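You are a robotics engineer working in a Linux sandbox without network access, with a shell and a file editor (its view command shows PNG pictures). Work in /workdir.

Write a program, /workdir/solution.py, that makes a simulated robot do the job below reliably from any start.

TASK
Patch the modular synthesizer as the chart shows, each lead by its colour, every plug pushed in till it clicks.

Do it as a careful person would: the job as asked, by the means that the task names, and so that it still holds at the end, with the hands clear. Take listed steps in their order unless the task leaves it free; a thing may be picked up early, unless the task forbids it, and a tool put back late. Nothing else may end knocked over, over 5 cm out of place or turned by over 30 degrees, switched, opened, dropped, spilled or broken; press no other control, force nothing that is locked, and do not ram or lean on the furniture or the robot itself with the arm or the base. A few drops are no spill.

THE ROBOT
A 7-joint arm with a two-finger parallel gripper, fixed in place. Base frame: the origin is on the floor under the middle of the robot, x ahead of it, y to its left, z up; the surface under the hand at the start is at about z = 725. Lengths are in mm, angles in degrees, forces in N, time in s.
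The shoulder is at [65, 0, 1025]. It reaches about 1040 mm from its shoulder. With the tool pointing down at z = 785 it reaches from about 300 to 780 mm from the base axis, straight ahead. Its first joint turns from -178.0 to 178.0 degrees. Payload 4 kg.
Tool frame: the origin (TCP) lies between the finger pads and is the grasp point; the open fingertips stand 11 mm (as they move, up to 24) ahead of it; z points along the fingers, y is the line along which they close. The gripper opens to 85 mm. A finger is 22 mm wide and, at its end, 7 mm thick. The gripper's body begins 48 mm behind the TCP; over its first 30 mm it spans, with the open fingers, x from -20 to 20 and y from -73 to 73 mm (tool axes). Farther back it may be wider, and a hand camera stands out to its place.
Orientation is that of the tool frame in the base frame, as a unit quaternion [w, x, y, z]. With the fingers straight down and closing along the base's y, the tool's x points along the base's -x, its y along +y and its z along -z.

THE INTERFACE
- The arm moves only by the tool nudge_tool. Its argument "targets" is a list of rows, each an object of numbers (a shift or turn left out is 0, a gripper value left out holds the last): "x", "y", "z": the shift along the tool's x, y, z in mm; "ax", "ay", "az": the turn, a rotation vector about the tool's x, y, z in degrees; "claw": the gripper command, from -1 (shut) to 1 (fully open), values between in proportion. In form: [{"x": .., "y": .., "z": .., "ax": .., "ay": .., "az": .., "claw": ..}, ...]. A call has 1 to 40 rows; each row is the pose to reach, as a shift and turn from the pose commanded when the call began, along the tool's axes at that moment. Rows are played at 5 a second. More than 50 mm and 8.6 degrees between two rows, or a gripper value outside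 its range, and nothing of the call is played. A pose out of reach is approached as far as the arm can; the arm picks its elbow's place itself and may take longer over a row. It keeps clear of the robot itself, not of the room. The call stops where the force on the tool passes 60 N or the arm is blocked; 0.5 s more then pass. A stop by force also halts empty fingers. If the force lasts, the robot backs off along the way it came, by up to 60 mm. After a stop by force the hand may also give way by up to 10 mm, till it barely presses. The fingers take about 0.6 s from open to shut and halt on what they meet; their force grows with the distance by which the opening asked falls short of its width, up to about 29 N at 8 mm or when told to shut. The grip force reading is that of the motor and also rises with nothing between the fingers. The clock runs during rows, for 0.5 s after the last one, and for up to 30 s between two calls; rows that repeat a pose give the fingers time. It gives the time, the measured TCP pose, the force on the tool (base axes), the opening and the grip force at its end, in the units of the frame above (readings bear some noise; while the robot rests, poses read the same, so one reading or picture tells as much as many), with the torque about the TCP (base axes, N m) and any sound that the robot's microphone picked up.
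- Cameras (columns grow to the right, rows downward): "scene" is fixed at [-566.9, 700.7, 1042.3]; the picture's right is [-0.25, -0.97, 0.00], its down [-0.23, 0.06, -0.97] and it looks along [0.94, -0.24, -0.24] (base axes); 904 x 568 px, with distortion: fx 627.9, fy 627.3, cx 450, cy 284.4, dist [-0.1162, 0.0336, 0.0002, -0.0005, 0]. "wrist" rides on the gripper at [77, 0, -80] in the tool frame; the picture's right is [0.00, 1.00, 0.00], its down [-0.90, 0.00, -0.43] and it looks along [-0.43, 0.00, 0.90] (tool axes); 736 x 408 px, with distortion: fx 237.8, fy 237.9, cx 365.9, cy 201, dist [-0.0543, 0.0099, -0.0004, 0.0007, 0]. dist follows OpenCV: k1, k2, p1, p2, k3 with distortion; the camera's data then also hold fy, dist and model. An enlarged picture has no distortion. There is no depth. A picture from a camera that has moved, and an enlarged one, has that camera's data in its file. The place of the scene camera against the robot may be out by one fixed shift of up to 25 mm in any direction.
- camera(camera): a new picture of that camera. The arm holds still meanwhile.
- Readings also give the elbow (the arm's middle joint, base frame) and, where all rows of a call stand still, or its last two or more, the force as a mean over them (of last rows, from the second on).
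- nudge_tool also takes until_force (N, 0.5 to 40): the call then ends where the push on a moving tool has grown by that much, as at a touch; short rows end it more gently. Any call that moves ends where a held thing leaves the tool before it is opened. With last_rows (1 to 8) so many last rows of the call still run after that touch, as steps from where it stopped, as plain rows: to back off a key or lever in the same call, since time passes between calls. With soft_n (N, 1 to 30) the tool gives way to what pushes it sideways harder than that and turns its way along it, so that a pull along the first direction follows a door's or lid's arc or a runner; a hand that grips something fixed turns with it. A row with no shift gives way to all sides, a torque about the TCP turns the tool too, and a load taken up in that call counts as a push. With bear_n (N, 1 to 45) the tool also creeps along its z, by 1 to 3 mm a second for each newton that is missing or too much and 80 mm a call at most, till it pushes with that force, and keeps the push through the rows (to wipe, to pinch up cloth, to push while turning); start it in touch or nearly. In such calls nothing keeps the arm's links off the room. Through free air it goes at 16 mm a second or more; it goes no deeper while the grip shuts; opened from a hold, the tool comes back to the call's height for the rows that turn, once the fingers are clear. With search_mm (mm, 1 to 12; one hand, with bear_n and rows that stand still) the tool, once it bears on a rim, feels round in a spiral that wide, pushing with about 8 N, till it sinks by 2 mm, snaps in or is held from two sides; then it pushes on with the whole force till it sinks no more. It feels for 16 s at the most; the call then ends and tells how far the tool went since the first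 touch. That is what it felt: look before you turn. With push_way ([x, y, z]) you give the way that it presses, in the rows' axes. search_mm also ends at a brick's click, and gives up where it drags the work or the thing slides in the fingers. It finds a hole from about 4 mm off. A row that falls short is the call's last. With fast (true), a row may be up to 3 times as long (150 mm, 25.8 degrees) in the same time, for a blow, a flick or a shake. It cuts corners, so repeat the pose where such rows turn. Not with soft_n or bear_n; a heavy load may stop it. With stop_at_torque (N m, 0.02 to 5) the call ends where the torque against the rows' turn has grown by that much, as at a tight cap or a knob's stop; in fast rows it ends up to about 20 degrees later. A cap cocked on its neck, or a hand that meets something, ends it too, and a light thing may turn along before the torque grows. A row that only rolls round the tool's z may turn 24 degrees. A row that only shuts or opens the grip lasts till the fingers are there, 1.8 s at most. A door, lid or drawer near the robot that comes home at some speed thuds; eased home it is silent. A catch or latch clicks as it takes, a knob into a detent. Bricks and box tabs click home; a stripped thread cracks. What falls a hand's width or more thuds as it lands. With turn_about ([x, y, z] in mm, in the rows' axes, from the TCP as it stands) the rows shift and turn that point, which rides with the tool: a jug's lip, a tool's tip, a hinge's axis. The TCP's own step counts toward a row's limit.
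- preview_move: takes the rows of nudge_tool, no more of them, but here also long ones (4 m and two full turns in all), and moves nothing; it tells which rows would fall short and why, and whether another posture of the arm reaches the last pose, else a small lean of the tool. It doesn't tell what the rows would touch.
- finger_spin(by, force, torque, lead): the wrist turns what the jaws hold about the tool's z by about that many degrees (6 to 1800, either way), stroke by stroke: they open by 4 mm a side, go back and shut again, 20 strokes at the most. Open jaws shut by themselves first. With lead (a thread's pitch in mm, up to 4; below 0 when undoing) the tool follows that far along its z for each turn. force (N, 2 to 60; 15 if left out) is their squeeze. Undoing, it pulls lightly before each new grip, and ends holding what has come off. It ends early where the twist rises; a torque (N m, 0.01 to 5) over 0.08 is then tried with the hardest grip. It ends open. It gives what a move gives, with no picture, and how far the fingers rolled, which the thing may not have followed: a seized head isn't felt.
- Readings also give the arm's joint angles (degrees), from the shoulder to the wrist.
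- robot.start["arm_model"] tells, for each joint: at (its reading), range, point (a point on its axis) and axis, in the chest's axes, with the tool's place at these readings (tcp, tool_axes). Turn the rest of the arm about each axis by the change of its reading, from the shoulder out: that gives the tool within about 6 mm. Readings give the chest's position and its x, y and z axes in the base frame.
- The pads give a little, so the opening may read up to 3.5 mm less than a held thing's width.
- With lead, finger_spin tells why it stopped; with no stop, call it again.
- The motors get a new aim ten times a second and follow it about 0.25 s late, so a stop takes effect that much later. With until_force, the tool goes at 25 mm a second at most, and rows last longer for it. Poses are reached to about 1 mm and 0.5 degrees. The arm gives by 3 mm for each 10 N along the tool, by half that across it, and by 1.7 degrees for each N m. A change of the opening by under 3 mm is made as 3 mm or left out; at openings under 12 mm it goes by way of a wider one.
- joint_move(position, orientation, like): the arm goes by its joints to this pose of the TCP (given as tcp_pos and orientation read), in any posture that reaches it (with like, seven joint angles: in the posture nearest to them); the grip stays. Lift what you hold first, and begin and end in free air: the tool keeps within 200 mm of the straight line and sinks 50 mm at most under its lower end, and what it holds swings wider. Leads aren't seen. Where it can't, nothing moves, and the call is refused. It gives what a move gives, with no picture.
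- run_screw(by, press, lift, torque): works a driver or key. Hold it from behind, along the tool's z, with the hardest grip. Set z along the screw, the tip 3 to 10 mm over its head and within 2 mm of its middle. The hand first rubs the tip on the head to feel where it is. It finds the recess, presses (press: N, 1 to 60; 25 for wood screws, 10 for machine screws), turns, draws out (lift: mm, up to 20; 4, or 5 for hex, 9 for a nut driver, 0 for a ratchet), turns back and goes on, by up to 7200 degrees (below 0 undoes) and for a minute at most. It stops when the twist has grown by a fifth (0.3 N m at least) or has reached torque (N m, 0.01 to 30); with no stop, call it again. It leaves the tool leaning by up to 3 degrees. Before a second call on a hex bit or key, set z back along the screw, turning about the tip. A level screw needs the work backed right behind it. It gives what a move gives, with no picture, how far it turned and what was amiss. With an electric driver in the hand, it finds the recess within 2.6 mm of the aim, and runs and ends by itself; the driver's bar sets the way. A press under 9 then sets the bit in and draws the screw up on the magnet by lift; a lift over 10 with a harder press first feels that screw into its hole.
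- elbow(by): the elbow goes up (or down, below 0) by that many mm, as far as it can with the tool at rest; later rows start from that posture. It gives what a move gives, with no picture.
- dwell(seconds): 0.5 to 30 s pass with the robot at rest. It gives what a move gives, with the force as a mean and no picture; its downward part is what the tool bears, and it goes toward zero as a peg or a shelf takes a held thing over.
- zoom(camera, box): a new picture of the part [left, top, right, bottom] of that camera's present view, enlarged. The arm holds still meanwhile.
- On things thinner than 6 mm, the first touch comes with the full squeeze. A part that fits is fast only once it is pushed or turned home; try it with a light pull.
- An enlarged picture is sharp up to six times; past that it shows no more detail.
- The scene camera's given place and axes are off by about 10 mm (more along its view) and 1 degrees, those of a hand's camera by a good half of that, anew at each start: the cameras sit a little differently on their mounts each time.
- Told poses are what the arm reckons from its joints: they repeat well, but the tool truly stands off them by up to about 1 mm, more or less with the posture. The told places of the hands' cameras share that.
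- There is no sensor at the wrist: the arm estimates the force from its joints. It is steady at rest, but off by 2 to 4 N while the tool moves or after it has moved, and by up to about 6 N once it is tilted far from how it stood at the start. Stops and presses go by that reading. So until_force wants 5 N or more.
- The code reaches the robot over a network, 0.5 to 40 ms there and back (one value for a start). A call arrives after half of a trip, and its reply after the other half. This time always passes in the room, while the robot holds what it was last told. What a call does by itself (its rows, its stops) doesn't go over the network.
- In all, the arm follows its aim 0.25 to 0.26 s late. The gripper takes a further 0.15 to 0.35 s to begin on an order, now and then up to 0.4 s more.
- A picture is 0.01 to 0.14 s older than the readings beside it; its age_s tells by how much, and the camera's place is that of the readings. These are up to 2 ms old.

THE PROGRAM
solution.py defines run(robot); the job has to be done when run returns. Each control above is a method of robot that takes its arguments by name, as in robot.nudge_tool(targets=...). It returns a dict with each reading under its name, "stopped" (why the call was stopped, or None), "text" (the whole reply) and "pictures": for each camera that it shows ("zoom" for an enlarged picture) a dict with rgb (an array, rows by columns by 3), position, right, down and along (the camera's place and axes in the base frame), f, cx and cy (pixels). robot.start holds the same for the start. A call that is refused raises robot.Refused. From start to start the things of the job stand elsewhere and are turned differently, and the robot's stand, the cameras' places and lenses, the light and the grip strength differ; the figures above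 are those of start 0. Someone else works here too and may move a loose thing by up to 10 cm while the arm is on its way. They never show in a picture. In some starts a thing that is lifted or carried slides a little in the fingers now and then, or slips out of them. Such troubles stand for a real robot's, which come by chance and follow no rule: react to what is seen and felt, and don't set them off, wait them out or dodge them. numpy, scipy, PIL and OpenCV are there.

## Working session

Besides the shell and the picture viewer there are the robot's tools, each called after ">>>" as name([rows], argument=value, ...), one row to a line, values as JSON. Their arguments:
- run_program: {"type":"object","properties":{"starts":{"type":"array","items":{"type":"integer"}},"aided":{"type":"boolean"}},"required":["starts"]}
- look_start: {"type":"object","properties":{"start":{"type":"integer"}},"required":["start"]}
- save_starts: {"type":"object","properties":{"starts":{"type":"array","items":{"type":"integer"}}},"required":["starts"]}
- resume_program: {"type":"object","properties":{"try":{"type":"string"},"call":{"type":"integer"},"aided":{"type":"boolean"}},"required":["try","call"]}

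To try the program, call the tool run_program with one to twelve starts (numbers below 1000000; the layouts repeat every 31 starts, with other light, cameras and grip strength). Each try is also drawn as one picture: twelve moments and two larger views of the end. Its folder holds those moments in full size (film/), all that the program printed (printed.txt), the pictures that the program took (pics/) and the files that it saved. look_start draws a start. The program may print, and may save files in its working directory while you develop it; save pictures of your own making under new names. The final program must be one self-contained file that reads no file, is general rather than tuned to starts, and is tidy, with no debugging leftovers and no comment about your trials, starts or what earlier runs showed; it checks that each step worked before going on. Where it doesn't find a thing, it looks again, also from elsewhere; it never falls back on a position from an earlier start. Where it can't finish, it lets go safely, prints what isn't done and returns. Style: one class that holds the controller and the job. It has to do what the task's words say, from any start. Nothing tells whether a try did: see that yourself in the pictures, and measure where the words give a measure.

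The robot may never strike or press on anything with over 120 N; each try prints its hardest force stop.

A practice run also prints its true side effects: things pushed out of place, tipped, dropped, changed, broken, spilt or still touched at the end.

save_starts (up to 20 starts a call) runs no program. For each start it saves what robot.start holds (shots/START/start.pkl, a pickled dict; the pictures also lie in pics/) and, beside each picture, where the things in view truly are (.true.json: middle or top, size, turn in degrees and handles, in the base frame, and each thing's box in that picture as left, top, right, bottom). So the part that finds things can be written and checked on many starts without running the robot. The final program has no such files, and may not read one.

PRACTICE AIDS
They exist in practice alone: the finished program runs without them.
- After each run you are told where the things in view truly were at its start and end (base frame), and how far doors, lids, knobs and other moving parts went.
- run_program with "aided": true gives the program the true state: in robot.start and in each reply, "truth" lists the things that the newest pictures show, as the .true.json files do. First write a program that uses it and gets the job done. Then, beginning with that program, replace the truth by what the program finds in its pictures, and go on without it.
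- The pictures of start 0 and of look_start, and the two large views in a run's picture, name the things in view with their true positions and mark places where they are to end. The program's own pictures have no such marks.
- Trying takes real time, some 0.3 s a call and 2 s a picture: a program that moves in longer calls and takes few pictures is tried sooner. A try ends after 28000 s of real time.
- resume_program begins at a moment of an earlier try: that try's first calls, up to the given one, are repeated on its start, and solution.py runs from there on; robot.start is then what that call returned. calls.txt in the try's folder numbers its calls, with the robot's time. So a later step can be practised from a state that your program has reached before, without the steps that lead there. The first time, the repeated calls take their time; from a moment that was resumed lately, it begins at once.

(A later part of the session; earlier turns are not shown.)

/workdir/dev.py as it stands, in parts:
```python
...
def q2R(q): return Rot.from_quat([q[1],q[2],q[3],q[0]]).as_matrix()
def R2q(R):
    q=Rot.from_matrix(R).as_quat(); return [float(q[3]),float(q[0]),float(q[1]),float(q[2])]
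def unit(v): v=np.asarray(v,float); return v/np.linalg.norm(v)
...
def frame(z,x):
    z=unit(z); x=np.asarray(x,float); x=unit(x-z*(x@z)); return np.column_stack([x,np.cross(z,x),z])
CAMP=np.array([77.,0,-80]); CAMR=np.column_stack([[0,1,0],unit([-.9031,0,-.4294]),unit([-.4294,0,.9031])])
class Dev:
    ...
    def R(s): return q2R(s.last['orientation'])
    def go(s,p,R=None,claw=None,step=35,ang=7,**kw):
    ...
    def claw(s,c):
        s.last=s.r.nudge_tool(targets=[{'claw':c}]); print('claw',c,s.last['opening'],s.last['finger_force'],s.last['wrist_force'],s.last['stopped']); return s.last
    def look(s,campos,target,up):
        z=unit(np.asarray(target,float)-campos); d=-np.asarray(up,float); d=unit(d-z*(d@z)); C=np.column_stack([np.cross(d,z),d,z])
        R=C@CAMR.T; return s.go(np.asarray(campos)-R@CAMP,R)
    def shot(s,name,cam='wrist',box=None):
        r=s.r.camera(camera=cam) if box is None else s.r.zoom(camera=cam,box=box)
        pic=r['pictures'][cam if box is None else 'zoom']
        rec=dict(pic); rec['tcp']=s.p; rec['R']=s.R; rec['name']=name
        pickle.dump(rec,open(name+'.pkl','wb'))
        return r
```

>>> run_program(starts=[1], aided=true)

```text
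start 1: the program ran to its end; ended at 6 s after 12 calls; force stops 0; side effects: none; picture: runs/004_start1/film.png
truly, at the start (base frame, mm): patch lead middle [543.0, 415.0, 729.0]; patch plug middle [472.0, 321.0, 731.0], turned 149.0 degrees; patch plug middle [507.0, 315.0, 731.0], turned 145.0 degrees; patch lead middle [638.0, 436.0, 728.0]; patch plug middle [660.0, 325.0, 731.0], turned 43.0 degrees; patch plug middle [695.0, 339.0, 731.0], turned 83.0 degrees; patch lead middle [533.0, -215.0, 728.0]; patch plug middle [518.0, -103.0, 731.0], turned 146.0 degrees; patch plug middle [556.0, -104.0, 731.0], turned 154.0 degrees; patch lead middle [401.0, 299.0, 728.0]; patch plug middle [429.0, 190.0, 731.0], turned 179.0 degrees; patch plug middle [464.0, 205.0, 731.0], turned -170.0 degrees; patch lead middle [596.0, -228.0, 728.0]; patch plug middle [619.0, -117.0, 731.0], turned 11.0 degrees; patch plug middle [654.0, -131.0, 731.0], turned 3.0 degrees; patch lead middle [562.0, 449.0, 729.0]
truly, at the end (base frame, mm): patch lead middle [543.0, 415.0, 729.0]; patch plug middle [472.0, 321.0, 731.0], turned 149.0 degrees; patch plug middle [507.0, 315.0, 731.0], turned 145.0 degrees; patch lead middle [638.0, 436.0, 728.0]; patch plug middle [660.0, 325.0, 731.0], turned 43.0 degrees; patch plug middle [695.0, 339.0, 731.0], turned 83.0 degrees; patch lead middle [533.0, -215.0, 728.0]; patch plug middle [518.0, -103.0, 731.0], turned 146.0 degrees; patch plug middle [556.0, -104.0, 731.0], turned 154.0 degrees; patch lead middle [401.0, 299.0, 728.0]; patch plug middle [429.0, 190.0, 731.0], turned 179.0 degrees; patch plug middle [464.0, 205.0, 731.0], turned -170.0 degrees; patch lead middle [596.0, -228.0, 728.0]; patch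 lead middle [562.0, 449.0, 729.0]; patch plug middle [577.0, 339.0, 731.0], turned -23.0 degrees; patch plug middle [602.0, 342.0, 731.0], turned 15.0 degrees
/workdir/runs/004_start1 ['.link', 'solution.py', 'printed.txt', 'pics']
go [527.4  60.  970.4] -> [527.1, 59.9, 970.0] ang err 0.28 None [0.5, -0.4, 0.0] 85.3 [-4.3, 27.0, -17.4, 87.1, 8.4, 67.2, 165.4] t 2.1
t: 2.1
tcp_pos: [527.1, 59.9, 970.0]
orientation: [0.0, 0.0, 1.0, 0.0]
wrist_force: [0.5, -0.4, 0.0]
ft_torque: [0.07, 0.19, -0.12]
opening: 85.3
finger_force: 0.0
joint angles: [-4.3, 27.0, -17.4, 87.1, 8.4, 67.2, 165.4]
elbow: [247.9, -19.9, 1401.0]
joints allow a turn about the tool's z of: [360.0, -60.0]
chest position: [-0.0, 0.2, 1024.8]
chest axes: [[1.0, -0.0001, 0.0], [0.0001, 1.0, 0.0], [0.0, 0.0, 1.0]]
dict_keys(['stopped', 'text', 't', 'tcp_pos', 'orientation', 'wrist_force', 'ft_torque', 'opening', 'finger_force', 'joint angles', 'elbow', "joints allow a turn about the tool's z of", 'chest position', 'chest axes', 'truth', 'pictures']) dict_keys([]) 1.6500914096832275
taken dict_keys(['stopped', 'text', 'taken', 'truth', 'pictures']) 3.0124759674072266
1.99 times; it has an f, cx and cy of its own {'position': array([ 450.5,   59.8, 1049.9]), 'right': array([1.e-04, 1.e+00, 3.e-04]), 'down': array([ 9.021e-01, -2.000e-04,  4.315e-01]), 'along': array([ 4.315e-01,  3.000e-04, -9.021e-01]), 'f': 472.6, 'cx': 364.1, 'cy': 227.5, 'age_s': 0.118, 'rgb': (410, 736, 3)} 3.988959789276123
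5.10 times; it has an f, cx and cy of its own {'position': array([ 450.5,   59.9, 1049.9]), 'right': array([0.e+00, 1.e+00, 2.e-04]), 'down': array([ 9.020e-01, -1.000e-04,  4.317e-01]), 'along': array([ 4.317e-01,  1.000e-04, -9.020e-01]), 'f': 1212.2, 'cx': 357.3, 'cy': 261.1, 'age_s': 0.101, 'rgb': (410, 736, 3)} 4.8123321533203125
5.10 times; it has an f, cx and cy of its own {'position': array([ 450.4,   60. , 1049.9]), 'right': array([ 0.,  1., -0.]), 'down': array([ 0.902 , -0.    ,  0.4318]), 'along': array([ 4.318e-01,  1.000e-04, -9.020e-01]), 'f': 1212.2, 'cx': 459.9, 'cy': 261.1, 'age_s': 0.108, 'rgb': (410, 736, 3)} 5.521595239639282
go [463.5 200.  808.9] -> [464.3, 200.1, 808.8] ang err 0.38 None [-0.3, 0.8, 0.1] 85.3 [13.6, 42.6, -16.4, 94.7, 9.1, 52.3, 147.1] t 4.4
claw -1 0.0 23.3 [-0.4, 0.5, 0.3] None
would fall short: row 1 (row 1: joint 4 at its end (1 is at the shoulder); short by 241.0 mm and 0.0 degrees; no clear posture reaches the last pose from here)
```

```bash
cd /workdir && ls -la runs/004_start1 runs/004_start1/pics && cat runs/004_start1/calls.txt && cat > mont.py <<'EOF'
import sys, pickle, cv2, numpy as np
def load(f):
    if f.endswith('.pkl'): return pickle.load(open(f,'rb'))['rgb'][:,:,::-1].copy()
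    return cv2.imread(f)
out,cols,w=sys.argv[1],int(sys.argv[2]),int(sys.argv[3])
ims=[]
for f in sys.argv[4:]:
    im=load(f); h=int(w*410/736)
    s=min(w/im.shape[1],h/im.shape[0]); im=cv2.resize(im,None,fx=s,fy=s,interpolation=cv2.INTER_AREA if s<1 else cv2.INTER_CUBIC)
    c=np.zeros((h,w,3),np.uint8); c[:im.shape[0],:im.shape[1]]=im[:h,:w]
    cv2.putText(c,f.split('/')[-1][:-4],(5,15),0,.5,(0,255,255),1); ims.append(c)
while len(ims)%cols: ims.append(ims[0]*0)
cv2.imwrite(out,np.vstack([np.hstack(ims[i:i+cols]) for i in range(0,len(ims),cols)]))
EOF
python3 mont.py v/m.jpg 2 736 runs/004_start1/{a0,a1,a2,a3,a4,a5}.pkl
```

```text
runs/004_start1:
total 8736
drwxr-xr-x 4 agent agent    4096 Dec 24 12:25 .
drwxr-xr-x 4 agent agent    4096 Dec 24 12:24 ..
-rw-r--r-- 1 agent agent  901672 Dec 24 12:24 a0.pkl
-rw-r--r-- 1 agent agent  905980 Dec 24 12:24 a1.pkl
-rw-r--r-- 1 agent agent  905980 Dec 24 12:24 a2.pkl
-rw-r--r-- 1 agent agent  905981 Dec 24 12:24 a2b.pkl
-rw-r--r-- 1 agent agent  901672 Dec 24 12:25 a3.pkl
-rw-r--r-- 1 agent agent  905980 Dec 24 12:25 a4.pkl
-rw-r--r-- 1 agent agent  901672 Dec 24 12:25 a5.pkl
-rw-r--r-- 1 agent agent     193 Jan  1  1970 calls.txt
drwxr-xr-x 2 agent agent    4096 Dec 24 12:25 film
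-rw-r--r-- 1 agent agent 1015958 Jan  1  1970 film.png
drwxr-xr-x 2 agent agent    4096 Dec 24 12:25 pics
-rw-r--r-- 1 agent agent    2313 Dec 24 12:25 printed.txt
-rw-r--r-- 1 agent agent 1541224 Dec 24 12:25 s1.pkl
-rw-r--r-- 1 agent agent    1045 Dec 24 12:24 solution.py

runs/004_start1/pics:
total 4692
drwxr-xr-x 2 agent agent   4096 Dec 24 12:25 .
drwxr-xr-x 4 agent agent   4096 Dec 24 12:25 ..
-rw-r--r-- 1 agent agent    275 Jan  1  1970 000_scene.json
-rw-r--r-- 1 agent agent 632511 Jan  1  1970 000_scene.png
-rw-r--r-- 1 agent agent    268 Jan  1  1970 000_wrist.json
-rw-r--r-- 1 agent agent 465598 Jan  1  1970 000_wrist.png
-rw-r--r-- 1 agent agent    271 Jan  1  1970 002_wrist.json
-rw-r--r-- 1 agent agent 444740 Jan  1  1970 002_wrist.png
-rw-r--r-- 1 agent agent    192 Jan  1  1970 003_zoom.json
-rw-r--r-- 1 agent agent 448045 Jan  1  1970 003_zoom.png
-rw-r--r-- 1 agent agent    188 Jan  1  1970 004_zoom.json
-rw-r--r-- 1 agent agent 425521 Jan  1  1970 004_zoom.png
-rw-r--r-- 1 agent agent    183 Jan  1  1970 005_zoom.json
-rw-r--r-- 1 agent agent 424674 Jan  1  1970 005_zoom.png
-rw-r--r-- 1 agent agent    271 Jan  1  1970 007_wrist.json
-rw-r--r-- 1 agent agent 432096 Jan  1  1970 007_wrist.png
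-rw-r--r-- 1 agent agent    194 Jan  1  1970 008_zoom.json
-rw-r--r-- 1 agent agent 399634 Jan  1  1970 008_zoom.png
-rw-r--r-- 1 agent agent    273 Jan  1  1970 011_wrist.json
-rw-r--r-- 1 agent agent 430832 Jan  1  1970 011_wrist.png
-rw-r--r-- 1 agent agent    275 Jan  1  1970 012_scene.json
-rw-r--r-- 1 agent agent 634479 Jan  1  1970 012_scene.png
1 2.1 s nudge_tool
2 2.1 s camera
3 2.2 s zoom
4 2.2 s zoom
5 2.3 s zoom
6 4.4 s nudge_tool
7 4.4 s camera
8 4.5 s zoom
9 6.0 s nudge_tool
10 6.0 s camera
11 6.1 s camera
12 6.1 s preview_move
```

View /workdir/v/m.jpg

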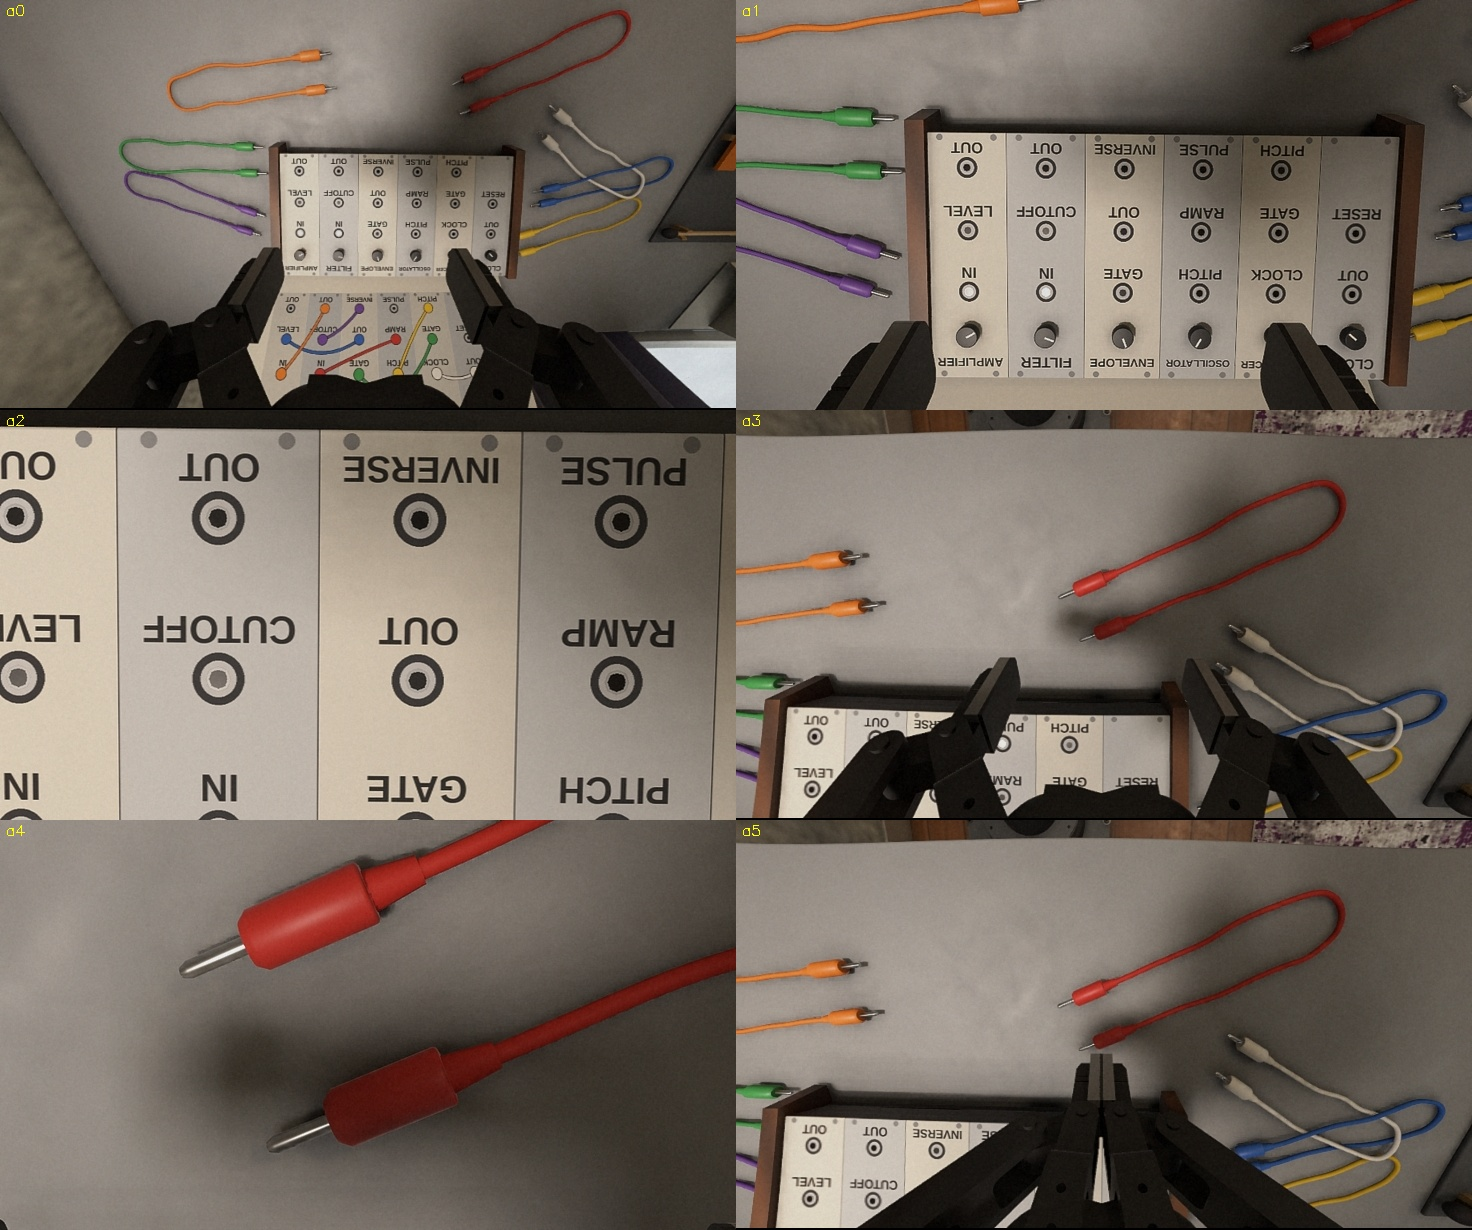

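```bash
cd /workdir && cat > solution.py <<'EOF'
import sys, os, time
sys.path.insert(0,'/workdir')
from dev import *
def run(robot):
    d=Dev(robot)
    T=np.array([590,75,775.])
    def zoomto(name,P,half):
        C=d.R@CAMR; c=d.p+d.R@CAMP; v=C.T@(P-c); u=365.9+237.8*v[0]/v[2]; w=201+237.8*v[1]/v[2]; h=237.8*half/v[2]
        d.shot(name,box=[int(max(0,u-h)),int(max(0,w-h*.557)),int(min(736,u+h)),int(min(408,w+h*.557))])
    views=[([450,75,1050],[-1,0,0]),([480,75,980],[-1,0,0]),([430,-40,1000],[-1,-.3,0]),([430,200,1000],[-1,.3,0]),([380,75,950],[-1,0,0]),([470,120,1030],[-1,1,0]),([470,30,1030],[-1,-1,0]),([540,75,1060],[-1,0,0])]
    for i,(c,up) in enumerate(views):
        d.look(np.array(c,float),T+[-20,0,0],up)
        d.shot(f'w{i}'); zoomto(f'z{i}',T,170)
    d.go([450,250,900],frame([0,0,-1],[-1,0,0]))
    d.shot('g0','scene')
    sc=robot.start['pictures']['scene']
    def sz(name,P,half):
        C=np.column_stack([sc['right'],sc['down'],sc['along']]); v=C.T@(P-sc['position']); u=sc['cx']+sc['f']*v[0]/v[2]; w=sc['cy']+sc['f']*v[1]/v[2]; h=sc['f']*half/v[2]
        d.shot(name,'scene',box=[int(max(0,u-h)),int(max(0,w-h*.63)),int(min(904,u+h)),int(min(568,w+h*.63))])
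    v=unit(np.r_[(d.p-sc['position'])[:2],0])
    d.go(d.p,frame([0,0,-1],np.cross([0,0,1],v)),claw=-.5)
    sz('g1',d.p+[0,0,90],220)
    d.go(d.p,frame([0,0,-1],-v))
    sz('g2',d.p+[0,0,90],220)
    sz('g3',d.p+[0,0,20],100)
    sz('g4',np.array([590,200,770.]),150)
EOF
```

```text
(no output)
```

>>> run_program(starts=[1])

```text
start 1: the program ran to its end; ended at 28 s after 32 calls; force stops 0; side effects: none; picture: runs/005_start1/film.png
truly, at the start (base frame, mm): patch lead middle [543.0, 415.0, 729.0]; patch plug middle [472.0, 321.0, 731.0], turned 149.0 degrees; patch plug middle [507.0, 315.0, 731.0], turned 145.0 degrees; patch lead middle [638.0, 436.0, 728.0]; patch plug middle [660.0, 325.0, 731.0], turned 43.0 degrees; patch plug middle [695.0, 339.0, 731.0], turned 83.0 degrees; patch lead middle [533.0, -215.0, 728.0]; patch plug middle [518.0, -103.0, 731.0], turned 146.0 degrees; patch plug middle [556.0, -104.0, 731.0], turned 154.0 degrees; patch lead middle [401.0, 299.0, 728.0]; patch plug middle [429.0, 190.0, 731.0], turned 179.0 degrees; patch plug middle [464.0, 205.0, 731.0], turned -170.0 degrees; patch lead middle [596.0, -228.0, 728.0]; patch plug middle [619.0, -117.0, 731.0], turned 11.0 degrees; patch plug middle [654.0, -131.0, 731.0], turned 3.0 degrees; patch lead middle [562.0, 449.0, 729.0]
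truly, at the end (base frame, mm): patch lead middle [543.0, 415.0, 729.0]; patch plug middle [472.0, 321.0, 731.0], turned 149.0 degrees; patch plug middle [507.0, 315.0, 731.0], turned 145.0 degrees; patch lead middle [638.0, 436.0, 728.0]; patch plug middle [660.0, 325.0, 731.0], turned 43.0 degrees; patch plug middle [695.0, 339.0, 731.0], turned 83.0 degrees; patch lead middle [533.0, -215.0, 728.0]; patch plug middle [518.0, -103.0, 731.0], turned 146.0 degrees; patch lead middle [401.0, 299.0, 728.0]; patch plug middle [429.0, 190.0, 731.0], turned 179.0 degrees; patch plug middle [464.0, 205.0, 731.0], turned -170.0 degrees; patch lead middle [596.0, -228.0, 728.0]; patch lead middle [562.0, 449.0, 729.0]; patch plug middle [577.0, 339.0, 731.0], turned -23.0 degrees; patch plug middle [602.0, 342.0, 731.0], turned 15.0 degrees; patch lead middle [440.0, -113.0, 728.0]
go [524.4  75.  967.5] -> [524.7, 74.8, 967.2] ang err 0.26 None [0.9, -0.7, 0.0] 85.3 [-2.7, 28.4, -17.8, 85.5, 8.3, 69.3, 163.9] t 2.0
go [554.6  75.  897.7] -> [554.3, 74.8, 898.2] ang err 0.32 None [1.9, 0.6, 0.9] 85.3 [-1.8, 36.4, -16.8, 85.5, 10.7, 61.7, 162.4] t 3.2
go [510.3   4.4 937.4] -> [509.2, 4.0, 937.0] ang err 0.17 None [1.7, 0.6, -1.0] 85.3 [-53.9, 44.2, -70.0, 98.3, 26.7, 58.0, 175.4] t 5.0
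go [509.7 153.4 938.4] -> [510.0, 154.8, 938.5] ang err 0.37 None [-1.5, 3.1, 0.4] 85.3 [8.9, 39.0, -39.5, 85.0, 42.5, 80.6, 106.9] t 7.2
go [481.3  75.  904.5] -> [481.9, 74.7, 905.2] ang err 0.50 None [-1.4, 2.0, 0.8] 85.3 [-23.1, 22.1, -47.0, 122.8, 51.5, 30.0, 118.6] t 8.8
go [529.7  78.4 946.1] -> [529.6, 77.5, 945.6] ang err 0.53 None [-0.1, 1.8, -1.2] 85.3 [-27.5, 33.9, -49.0, 93.0, 19.8, 58.9, 110.7] t 11.0
go [529.7  71.6 946.1] -> [529.8, 71.2, 946.2] ang err 0.27 None [-0.5, 0.7, 0.6] 85.3 [-20.8, 40.9, -61.7, 90.3, 46.4, 75.9, 174.9] t 14.5
go [586.   75.  958.9] -> [585.9, 76.2, 958.7] ang err 0.26 None [1.3, 0.9, -0.7] 85.3 [-8.4, 57.0, -48.3, 46.9, 30.7, 105.7, 154.5] t 16.8
go [450 250 900] -> [449.7, 249.8, 900.4] ang err 0.34 None [-0.5, 0.5, -0.4] 85.3 [1.1, 39.6, -51.4, 95.0, 34.3, 62.1, 117.3] t 18.9
go [449.7 249.8 900.4] -> [450.4, 249.2, 900.7] ang err 0.40 None [-0.9, -0.5, -0.4] 20.8 [26.3, 29.9, -8.7, 95.5, 4.9, 55.1, -19.3] t 24.3
go [450.4 249.2 900.7] -> [451.1, 249.4, 900.2] ang err 0.53 None [0.1, -0.3, 0.3] 20.8 [11.9, 33.4, -31.8, 95.1, 20.6, 57.2, 57.2] t 27.5
```

```bash
cd /workdir && python3 mont.py v/m.jpg 2 900 runs/005_start1/{g1,g2,g3,g4}.pkl && python3 mont.py v/m2.jpg 3 490 runs/005_start1/z{0,1,2,3,4,5,6,7}.pkl
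```

```text
(no output)
```

View /workdir/v/m.jpg

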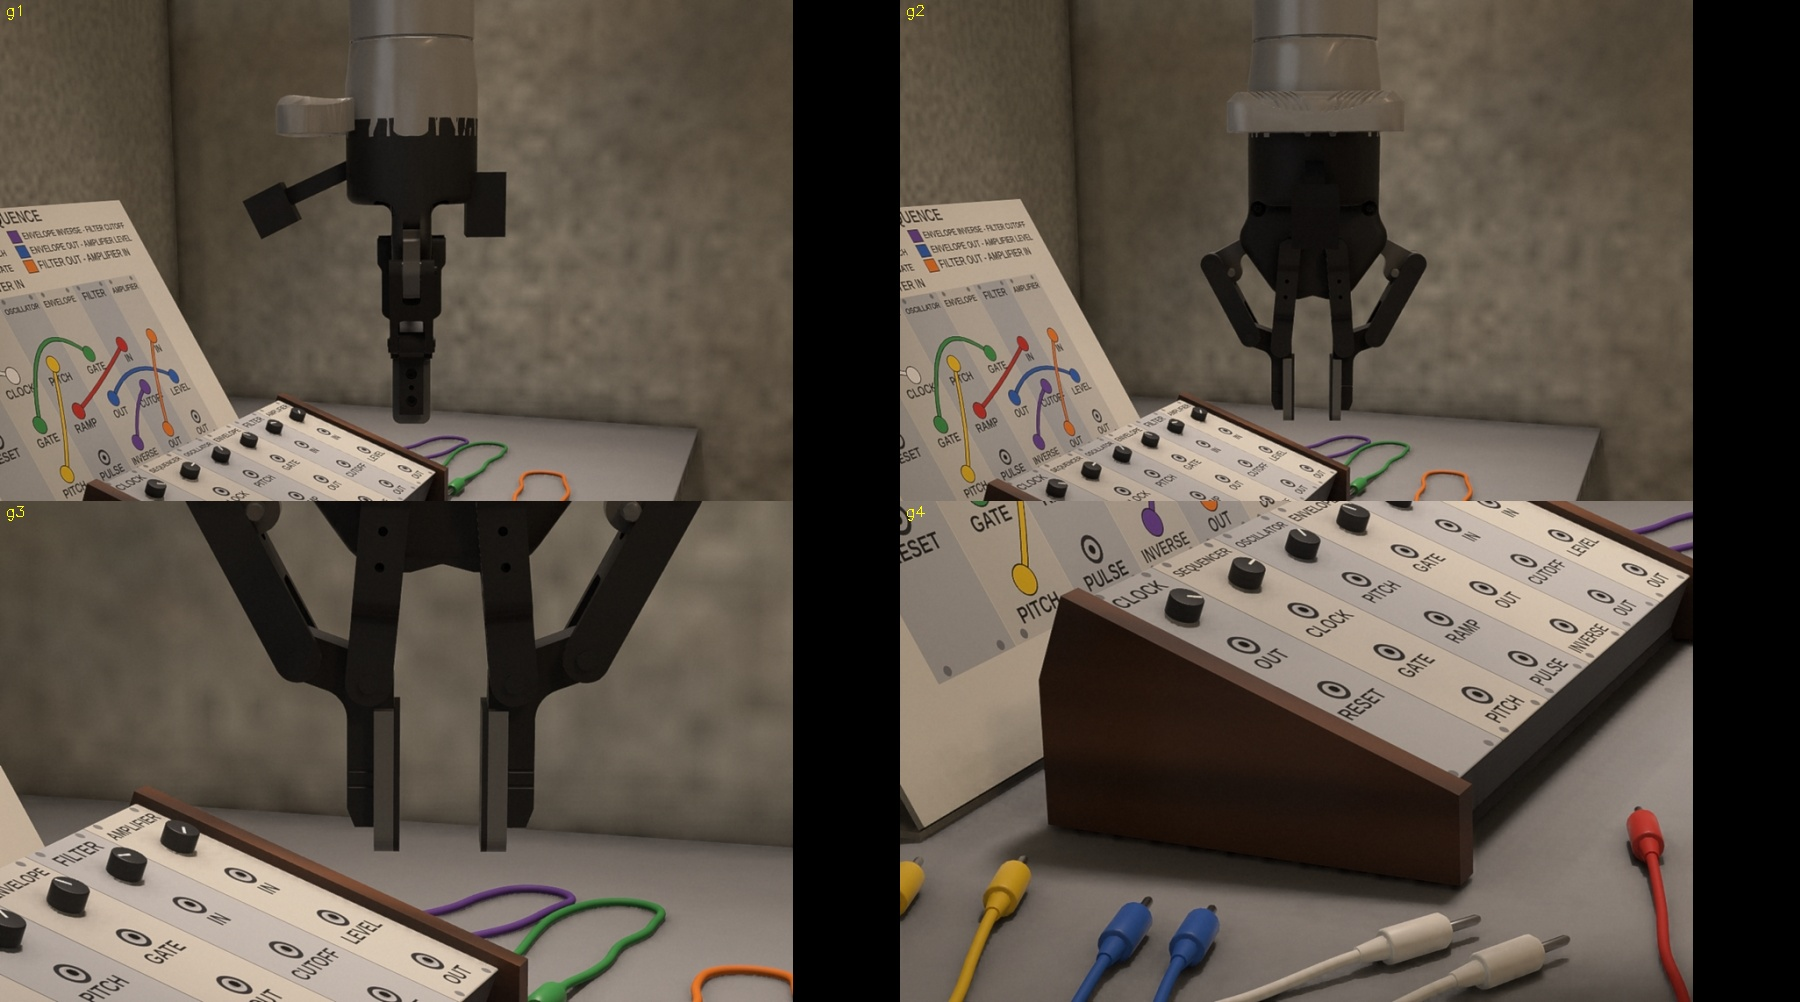

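View /workdir/v/m2.jpg

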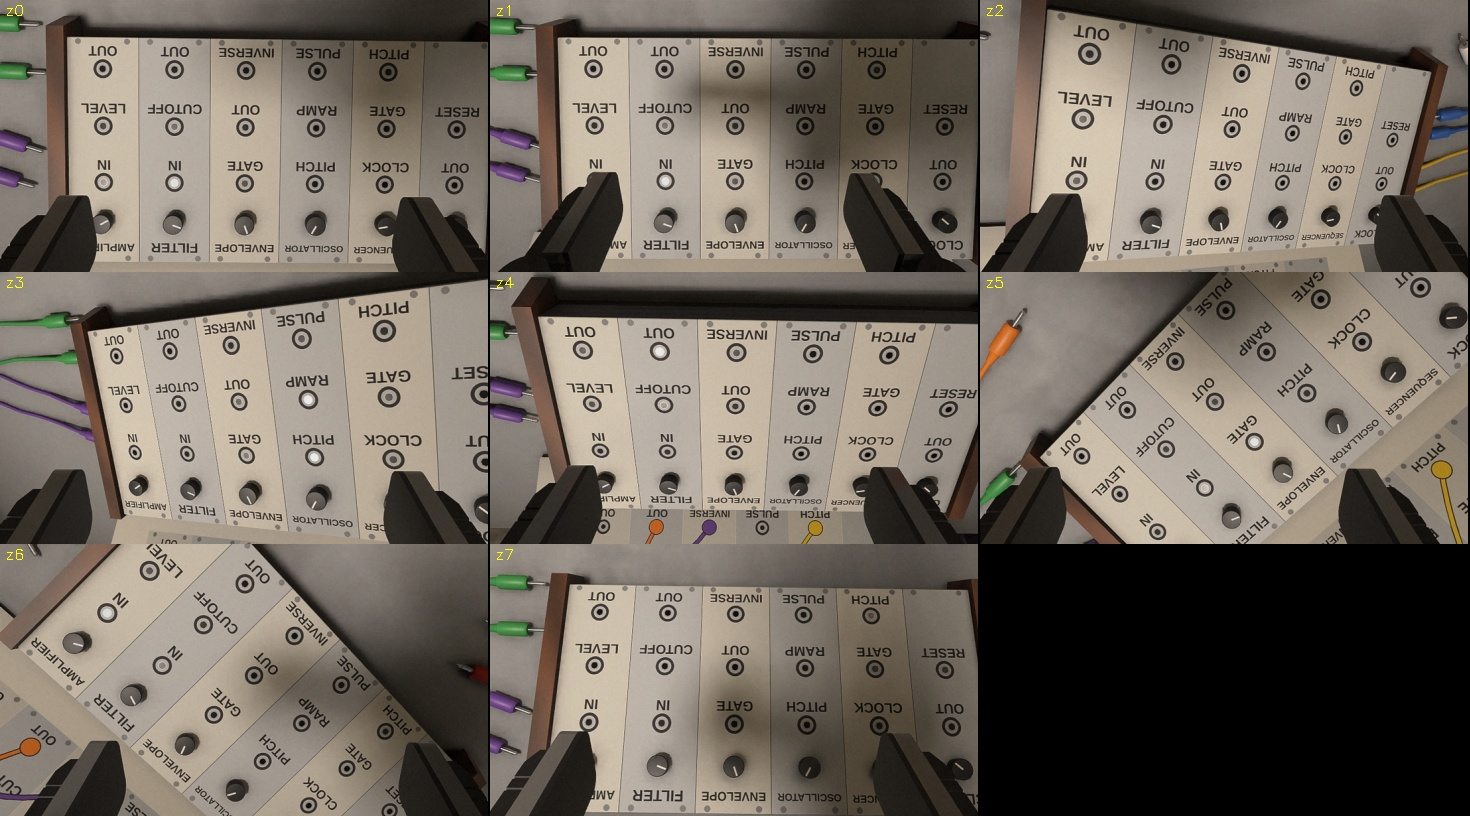

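```bash
cd /workdir && cat > ba0.py <<'EOF'
import numpy as np, cv2, pickle
from dev import *
from scipy.optimize import least_squares
def rings(rgb):
    g=cv2.GaussianBlur(rgb.astype(np.float32).mean(2),(0,0),0.7)
    bg=cv2.morphologyEx(g,cv2.MORPH_CLOSE,cv2.getStructuringElement(cv2.MORPH_ELLIPSE,(21,21)))
    r=g/np.maximum(bg,1)
    m=(r<0.62).astype(np.uint8)
    cs,h=cv2.findContours(m,cv2.RETR_CCOMP,cv2.CHAIN_APPROX_NONE)
    out=[]
    for c,hh in zip(cs,h[0]):
        if hh[3]>=0 or hh[2]<0 or len(c)<30: continue
        (x,y),(a,b),t=cv2.fitEllipse(c)
        if min(a,b)<10 or abs(cv2.contourArea(c)/(np.pi*a*b/4)-1)>.04: continue
        out.append((x,y,a,b))
    return np.array(out)
V=[pickle.load(open(f'runs/005_start1/z{i}.pkl','rb')) for i in range(8)]
def C(p): return np.column_stack([p['right'],p['down'],p['along']])
def proj(p,P,dx=np.zeros(6)):
    R=C(p)@Rot.from_rotvec(dx[3:]).as_matrix(); c=p['position']+C(p)@dx[:3]
    v=(P-c)@R; return np.c_[p['cx']+p['f']*v[:,0]/v[:,2],p['cy']+p['f']*v[:,1]/v[:,2]]
G=np.array([(c,r) for c in range(6) for r in range(3) if (c,r)!=(0,2)],float)
def pts(x):
    o=x[:3]; yaw,sl,du,dv=x[3:7]
    u=np.array([np.sin(yaw),-np.cos(yaw),0]); b=np.array([np.cos(yaw)*np.cos(sl),np.sin(yaw)*np.cos(sl),np.sin(sl)])
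    return o+np.outer((G[:,0]-2.5)*du,u)-np.outer((G[:,1]-1)*dv,b)
D=[rings(p['rgb']) for p in V]
print([len(d) for d in D])
best=None
for ox in range(540,620,5):
  for oy in range(0,100,5):
    for oz in range(760,800,5):
        x=np.array([ox,oy,oz,0,np.radians(25),50,40.])
        s=sum(np.minimum(np.linalg.norm(proj(p,pts(x))[:,None]-d[None,:,:2],axis=2).min(1),30).sum() for p,d in zip(V,D))
        if best is None or s<best[0]: best=(s,x)
x=np.r_[best[1],np.zeros(6)]; print(best)
for thr in (25,12,5,3):
    M=[]
    for p,d in zip(V,D):
        dist=np.linalg.norm(proj(p,pts(x),x[7:])[:,None]-d[None,:,:2],axis=2); j=dist.argmin(1); ok=dist.min(1)<thr; M.append((ok,d[j[ok]]))
    f=lambda x: np.concatenate([(proj(p,pts(x),x[7:])[ok]-d[:,:2]).ravel() for p,(ok,d) in zip(V,M)])
    r=least_squares(f,x,loss='soft_l1',x_scale=[1,1,1,.01,.01,1,1,1,1,1,.01,.01,.01]); x=r.x
    print(thr,[m[0].sum() for m in M],r.fun.std(),x[:3].round(2),np.degrees(x[3:5]).round(2),x[5:7].round(2),x[7:10].round(2),np.degrees(x[10:]).round(2))
for p,(ok,d) in zip(V,M):
    e=proj(p,pts(x),x[7:])[ok]-d[:,:2]; dist=((pts(x)[ok]-p['position'])@p['along'])
    print(e.mean(0).round(2),e.std(0).round(2),'mm/px',(dist.mean()/p['f']).round(2),'dia',(d[:,2:].max(1)*dist/p['f']).mean().round(2), p['R'].T@(p['position']-p['tcp']), np.degrees(Rot.from_matrix(CAMR.T@p['R'].T@C(p)).as_rotvec()).round(2))
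pickle.dump(x,open('v/x1.pkl','wb'))
EOF
python3 ba0.py; python3 -c "
import json,pickle,numpy as np
from dev import *
for s in range(31):
    z=[t['foot_top_z'][0] for c in ('scene','wrist') for t in json.load(open(f'shots/{s}/pics/000_{c}.true.json'))['things'] if 'foot_top_z' in t]
    d=pickle.load(open(f'shots/{s}/start.pkl','rb')); w=d['pictures']['wrist']; R=q2R(d['orientation'])
    print(s,np.median(z),(R.T@(w['position']-d['tcp_pos'])).round(1),w['f'],w['fy'],w['cx'],w['cy'],w['dist'][:2],d['opening'],d['tcp_pos'],d['arm_model']['point'][1])
"
```

```text
[27, 26, 23, 21, 23, 24, 22, 26]
(np.float64(1310.6904837677794), array([5.80000000e+02, 5.00000000e+01, 7.80000000e+02, 0.00000000e+00,
       4.36332313e-01, 5.00000000e+01, 4.00000000e+01]))
25 [np.int64(14), np.int64(12), np.int64(14), np.int64(14), np.int64(14), np.int64(14), np.int64(13), np.int64(13)] 1.0822023498513411 [579.93  50.84 781.1 ] [-0.34 19.65] [50.38 40.34] [ 0.03  3.08 -8.54] [ 0.77  0.19 -0.22]
12 [np.int64(14), np.int64(12), np.int64(14), np.int64(14), np.int64(14), np.int64(14), np.int64(13), np.int64(13)] 1.0822016417365787 [579.93  50.84 781.1 ] [-0.34 19.65] [50.38 40.34] [ 0.03  3.08 -8.54] [ 0.77  0.19 -0.22]
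5 [np.int64(14), np.int64(12), np.int64(14), np.int64(14), np.int64(14), np.int64(14), np.int64(13), np.int64(13)] 1.0822016417365787 [579.93  50.84 781.1 ] [-0.34 19.65] [50.38 40.34] [ 0.03  3.08 -8.54] [ 0.77  0.19 -0.22]
3 [np.int64(14), np.int64(12), np.int64(14), np.int64(11), np.int64(14), np.int64(14), np.int64(13), np.int64(13)] 1.0208116026445018 [579.91  51.04 781.27] [-0.14 19.55] [49.94 40.04] [-0.18  3.63 -6.56] [ 0.87  0.24 -0.38]
[0.66 0.51] [0.16 0.07] mm/px 0.46 dia 12.44 [ 7.66800834e+01 -3.72517773e-02 -7.93880559e+01] [-0.09 -0.01  0.06]
[-0.22  2.17] [0.15 0.08] mm/px 0.46 dia 12.34 [ 77.63250798   0.39493498 -79.00694736] [ 0.02 -0.02  0.1 ]
[-1.03  0.41] [0.3 0.8] mm/px 0.46 dia 12.57 [ 7.64918482e+01  4.06302121e-02 -7.93997198e+01] [-0.18  0.14 -0.05]
[-2.68 -0.03] [0.42 0.46] mm/px 0.48 dia 12.45 [ 76.58297618   0.19698363 -79.47892147] [-0.13  0.11 -0.11]
[ 0.3  -0.37] [0.51 0.13] mm/px 0.46 dia 12.52 [ 76.97250073  -0.23771562 -79.55141496] [-0.16  0.07  0.12]
[-0.09 -0.37] [0.22 0.2 ] mm/px 0.46 dia 12.47 [ 76.71471717  -0.20056369 -79.73363119] [-0.11  0.09 -0.11]
[ 0.44 -0.52] [0.33 0.24] mm/px 0.46 dia 12.48 [ 7.70005200e+01 -6.68767950e-02 -7.95221067e+01] [-0.25 -0.   -0.05]
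[ 1.   -0.45] [0.58 0.43] mm/px 0.46 dia 12.49 [ 76.52096822  -0.3394987  -79.13334419] [-0.16  0.05  0.1 ]
0 725.0 [ 76.7  -0.2 -80. ] 237.8 237.9 365.9 201.0 [-0.0543  0.0099] 85.3 [-74.5, 454.7, 1017.0] [65.4, 0.4, 0.0]
1 725.0 [ 76.8  -0.1 -79.7] 237.8 237.9 365.9 201.0 [-0.0543  0.0099] 85.3 [415.6, 233.7, 1059.7] [61.6, -5.1, 0.0]
2 725.0 [ 76.9   0.  -79.5] 237.8 237.9 365.9 201.0 [-0.0543  0.0099] 85.1 [362.8, 309.9, 1068.5] [63.7, -3.9, 0.0]
3 725.0 [ 77.   -0.1 -79.6] 237.8 237.9 365.9 201.0 [-0.0543  0.0099] 85.2 [-51.6, 372.6, 1057.5] [65.2, -1.2, 0.0]
4 725.0 [ 76.9   0.3 -79.9] 237.8 237.9 365.9 201.0 [-0.0543  0.0099] 85.2 [537.8, 74.6, 995.2] [58.0, -5.0, 0.0]
5 725.0 [ 76.6   0.  -79.9] 237.8 237.9 365.9 201.0 [-0.0543  0.0099] 85.1 [482.9, 32.1, 1022.0] [56.5, -4.0, 0.0]
6 725.0 [ 76.8  -0.1 -79.5] 237.8 237.9 365.9 201.0 [-0.0543  0.0099] 85.1 [431.3, 198.5, 1089.7] [60.4, -5.4, 0.0]
7 725.0 [ 77.    0.3 -79.6] 237.8 237.9 365.9 201.0 [-0.0543  0.0099] 85.3 [-51.2, 373.0, 1068.3] [65.3, -1.0, 0.0]
8 725.0 [ 77.   -0.2 -79.6] 237.8 237.9 365.9 201.0 [-0.0543  0.0099] 85.2 [172.6, 408.6, 1074.5] [65.2, -1.4, 0.0]
9 725.0 [ 76.7  -0.2 -79.9] 237.8 237.9 365.9 201.0 [-0.0543  0.0099] 85.1 [420.9, 185.5, 1027.1] [59.9, -5.4, 0.0]
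10 724.0 [ 76.6   0.  -79.8] 237.8 237.9 365.9 201.0 [-0.0543  0.0099] 85.2 [85.1, 451.7, 1014.3] [65.3, -0.5, 0.0]
11 725.0 [ 76.7   0.  -79.7] 237.8 237.9 365.9 201.0 [-0.0543  0.0099] 85.1 [459.2, 28.7, 1029.3] [56.6, -4.1, 0.0]
12 725.0 [ 75.5   0.1 -76.3] 237.8 237.9 365.9 201.0 [-0.0543  0.0099] 85.3 [129.9, -422.8, 1006.3] [54.7, -0.9, 0.0]
13 725.0 [ 76.7  -0.3 -80. ] 237.8 237.9 365.9 201.0 [-0.0543  0.0099] 85.2 [459.2, 20.6, 1097.9] [56.2, -3.8, 0.0]
14 725.0 [ 76.7   0.1 -79.8] 237.8 237.9 365.9 201.0 [-0.0543  0.0099] 85.3 [456.5, 294.5, 1055.7] [62.9, -4.5, 0.0]
15 725.0 [ 76.8   0.2 -79.8] 237.8 237.9 365.9 201.0 [-0.0543  0.0099] 85.2 [434.7, 151.6, 1090.0] [58.1, -5.0, 0.0]
16 725.0 [ 76.7  -0.4 -79.7] 237.8 237.9 365.9 201.0 [-0.0543  0.0099] 85.2 [416.3, 194.6, 1071.1] [60.3, -5.4, 0.0]
17 725.0 [ 76.5   0.  -79.7] 237.8 237.9 365.9 201.0 [-0.0543  0.0099] 85.3 [257.0, 381.3, 1057.7] [64.7, -2.7, 0.0]
18 725.0 [ 76.9   0.1 -79.9] 237.8 237.9 365.9 201.0 [-0.0543  0.0099] 85.1 [-83.6, 366.6, 1088.2] [65.2, -1.3, 0.0]
19 725.0 [ 77.2   0.  -79.6] 237.8 237.9 365.9 201.0 [-0.0543  0.0099] 85.2 [323.1, -327.2, 1036.3] [55.8, -3.4, 0.0]
20 725.0 [ 76.9  -0.1 -80.1] 237.8 237.9 365.9 201.0 [-0.0543  0.0099] 85.2 [60.7, 455.4, 1056.9] [65.4, 0.1, 0.0]
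21 725.0 [ 77.2   0.2 -79.6] 237.8 237.9 365.9 201.0 [-0.0543  0.0099] 85.2 [473.3, 323.5, 1013.4] [62.9, -4.5, 0.0]
22 725.0 [ 77.   -0.  -79.5] 237.8 237.9 365.9 201.0 [-0.0543  0.0099] 85.1 [267.5, 374.0, 1077.6] [64.6, -2.8, 0.0]
23 725.0 [ 76.8  -0.1 -79.8] 237.8 237.9 365.9 201.0 [-0.0543  0.0099] 85.3 [521.9, -151.2, 1028.9] [60.6, -5.3, 0.0]
24 725.0 [ 76.7  -0.2 -79.7] 237.8 237.9 365.9 201.0 [-0.0543  0.0099] 85.3 [174.6, 390.3, 1014.0] [65.1, -1.5, 0.0]
25 725.0 [ 76.9   0.  -79.8] 237.8 237.9 365.9 201.0 [-0.0543  0.0099] 85.2 [205.2, 411.3, 1058.2] [65.0, -1.9, 0.0]
26 725.0 [ 75.5   0.1 -76.9] 237.8 237.9 365.9 201.0 [-0.0543  0.0099] 85.1 [262.9, 377.0, 1090.2] [64.8, -2.4, 0.0]
27 725.0 [ 76.6  -0.1 -80. ] 237.8 237.9 365.9 201.0 [-0.0543  0.0099] 85.2 [113.4, 445.2, 1074.4] [65.4, -0.1, 0.0]
28 725.0 [ 77.1   0.  -79.5] 237.8 237.9 365.9 201.0 [-0.0543  0.0099] 85.0 [274.8, 369.1, 1001.5] [64.6, -2.8, 0.0]
29 725.0 [ 76.9   0.4 -79.9] 237.8 237.9 365.9 201.0 [-0.0543  0.0099] 85.2 [485.6, -314.8, 1000.1] [57.8, -4.9, 0.0]
30 725.0 [ 76.9  -0.1 -79.9] 237.8 237.9 365.9 201.0 [-0.0543  0.0099] 85.2 [443.0, 123.8, 1053.4] [57.7, -4.9, 0.0]
```

```bash
cd /workdir && cat >> dev.py <<'EOF'

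class Arm:
    def __init__(s,start):
        m=start['arm_model']; s.at=np.array(m['at']); s.rng=np.array(m['range']); c=np.array(start['chest position']); A=np.array(start['chest axes']).T
        s.pt=np.array(m['point'])@A.T+c; s.ax=np.array(m['axis'])@A.T; s.ax/=np.linalg.norm(s.ax,axis=1)[:,None]
        s.tcp=A@m['tcp']+c; s.R0=A@np.array(m['tool_axes']).T
    def fk(s,q):
        R=np.eye(3); t=np.zeros(3); P=[];Ax=[]
        Rs=Rot.from_rotvec(s.ax*np.radians(np.asarray(q)-s.at)[:,None]).as_matrix()
        for i in range(7):
            P.append(R@s.pt[i]+t); Ax.append(R@s.ax[i])
            t=t+R@(s.pt[i]-Rs[i]@s.pt[i]); R=R@Rs[i]
        return R@s.tcp+t,R@s.R0,np.array(P),np.array(Ax)
    def ik(s,p,R,q,n=60):
        q=np.array(q,float)
        for _ in range(n):
            t,Rt,P,Ax=s.fk(q); e=np.r_[(p-t)/300,Rot.from_matrix(R@Rt.T).as_rotvec()]
            if np.linalg.norm(e)<1e-3: return q
            J=np.vstack([np.cross(Ax,t-P).T/300,Ax.T]); dq=np.degrees(J.T@np.linalg.solve(J@J.T+1e-3*np.eye(6),e))
            q=np.clip(q+dq*min(1,20/np.abs(dq).max()),s.rng[:,0]+2,s.rng[:,1]-2)
        return None
def backp(p,uv,z):
    v=np.column_stack([p['right'],p['down'],p['along']])@np.array([(uv[0]-p['cx'])/p['f'],(uv[1]-p['cy'])/p['f'],1]); return p['position']+v*(z-p['position'][2])/v[2]
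EOF
python3 -c "
from dev import *
p=pickle.load(open('runs/004_start1/a4.pkl','rb'))
for a,b,c,e in (((180,152),(250,122),(368,72),(423,50)),((268,326),(335,300),(447,254),(500,233))):
    A,B,C,E=[backp(p,x,731) for x in (a,b,c,e)]; print(A,E,(A+E)/2,unit(A-E),[np.linalg.norm(A-x) for x in (B,C,E)])
st=pickle.load(open('shots/1/start.pkl','rb')); arm=Arm(st)
t,R,P,Ax=arm.fk([11.9, 33.4, -31.8, 95.1, 20.6, 57.2, 57.2]); print(t,R.round(2)); print(P.round(0))
print(np.linalg.norm(np.diff(P,axis=0),axis=1), np.linalg.norm(t-P[5]))
"

```

```text
[440.75416962 168.19442844 731.        ] [422.77255437 211.33264802 731.        ] [431.763362   189.76353823 731.        ] [ 0.38474951 -0.92302103  0.        ] [np.float64(13.811652427432037), np.float64(36.485261598874324), np.float64(46.735901359212406)]
[474.51196421 182.86897629 731.        ] [456.1794887  225.93562823 731.        ] [465.34572646 204.40230226 731.        ] [ 0.39166805 -0.92010659  0.        ] [np.float64(13.740611373509092), np.float64(36.377973049963096), np.float64(46.80615522998256)]
[451.22899895 249.38423497 900.49672248] [[-0.31  0.95  0.01]
 [ 0.95  0.31 -0.  ]
 [-0.    0.   -1.  ]]
[[  60.    0.  896.]
 [  61.   -5. 1025.]
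 [ 176.   13. 1200.]
 [ 285.   41. 1378.]
 [ 393.  181. 1267.]
 [ 450.  250. 1210.]
 [ 450.  250. 1042.]]
[128.51120574 210.42305007 210.49534437 208.55255932 105.92317971
 167.5000597 ] 309.50018272957163
```

```bash
cd /workdir && cat >> dev.py <<'EOF'
def szoom(d,name,P,half):
    sc=d.r.start['pictures']['scene'] if not hasattr(d,'sc') else d.sc
    C=np.column_stack([sc['right'],sc['down'],sc['along']]); v=C.T@(P-sc['position']); u=sc['cx']+sc['f']*v[0]/v[2]; w=sc['cy']+sc['f']*v[1]/v[2]; h=sc['f']*half/v[2]
    d.shot(name,'scene',box=[int(max(0,u-h)),int(max(0,w-h*.63)),int(min(904,u+h)),int(min(568,w+h*.63))])
def wzoom(d,name,P,half):
    C=d.R@CAMR; c=d.p+d.R@CAMP; v=C.T@(P-c); u=365.9+237.8*v[0]/v[2]; w=201+237.8*v[1]/v[2]; h=237.8*half/v[2]
    d.shot(name,box=[int(max(0,u-h)),int(max(0,w-h*.557)),int(min(736,u+h)),int(min(408,w+h*.557))])
def clawfor(mm): return 2*mm/85-1
Z=np.array([0,0,1.])
def grasp_frame(dv,up,a):
    a=np.radians(a); return frame(dv*np.cos(a)-up*np.sin(a),dv*np.sin(a)+up*np.cos(a))
# start 1
O=np.array([579.9,51,781.3]); U=np.array([0,-1.,0]); Vv=np.array([np.cos(np.radians(20)),0,np.sin(np.radians(20))]); N=np.cross(U,Vv)
def jack(c,r): return O+U*50*(c-2.5)-Vv*40*(r-1)
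EOF
cat > solution.py <<'EOF'
import sys, os, time
sys.path.insert(0,'/workdir')
from dev import *
def run(robot):
    d=Dev(robot)
    ctr=np.array([429.3,190,731.]); dv=unit([.385,-.923,0]); a=30
    front=ctr+10*dv
    R=grasp_frame(dv,Z,a)
    corner=front-13.5*dv-5*Z
    p=corner-24*R[:,2]+11*R[:,0]
    print(robot.joint_move(position=list(map(float,p+Z*80)),orientation=R2q(R))['text']); d.last=robot.dwell(seconds=.5)
    d.go(p+Z*20,R,claw=clawfor(28))
    d.shot('b0'); szoom(d,'b1',ctr,100)
    d.go(p+Z*2,R);d.go(p,R,step=1)
    szoom(d,'b2',ctr,70)
    d.claw(-1)
    szoom(d,'b3',ctr,70); wzoom(d,'b4',ctr,40)
    d.go(p+Z*100,R,step=15)
    szoom(d,'b5',ctr+Z*50,250)
    Pt=R.T@(front+14*dv-p); Dt=R.T@dv; print(Pt,Dt)
    wzoom(d,'b6',d.p+d.R@Pt,33)
    R2=grasp_frame(-N,-U,a)
    tip=jack(2,1)+N*60
    d.go(tip-R2@Pt,R2,step=12,ang=5)
    d.shot('b7','scene'); d.shot('b8')
    d.last=robot.dwell(seconds=2)
    d.shot('b9','scene')
EOF
```

```text
(no output)
```

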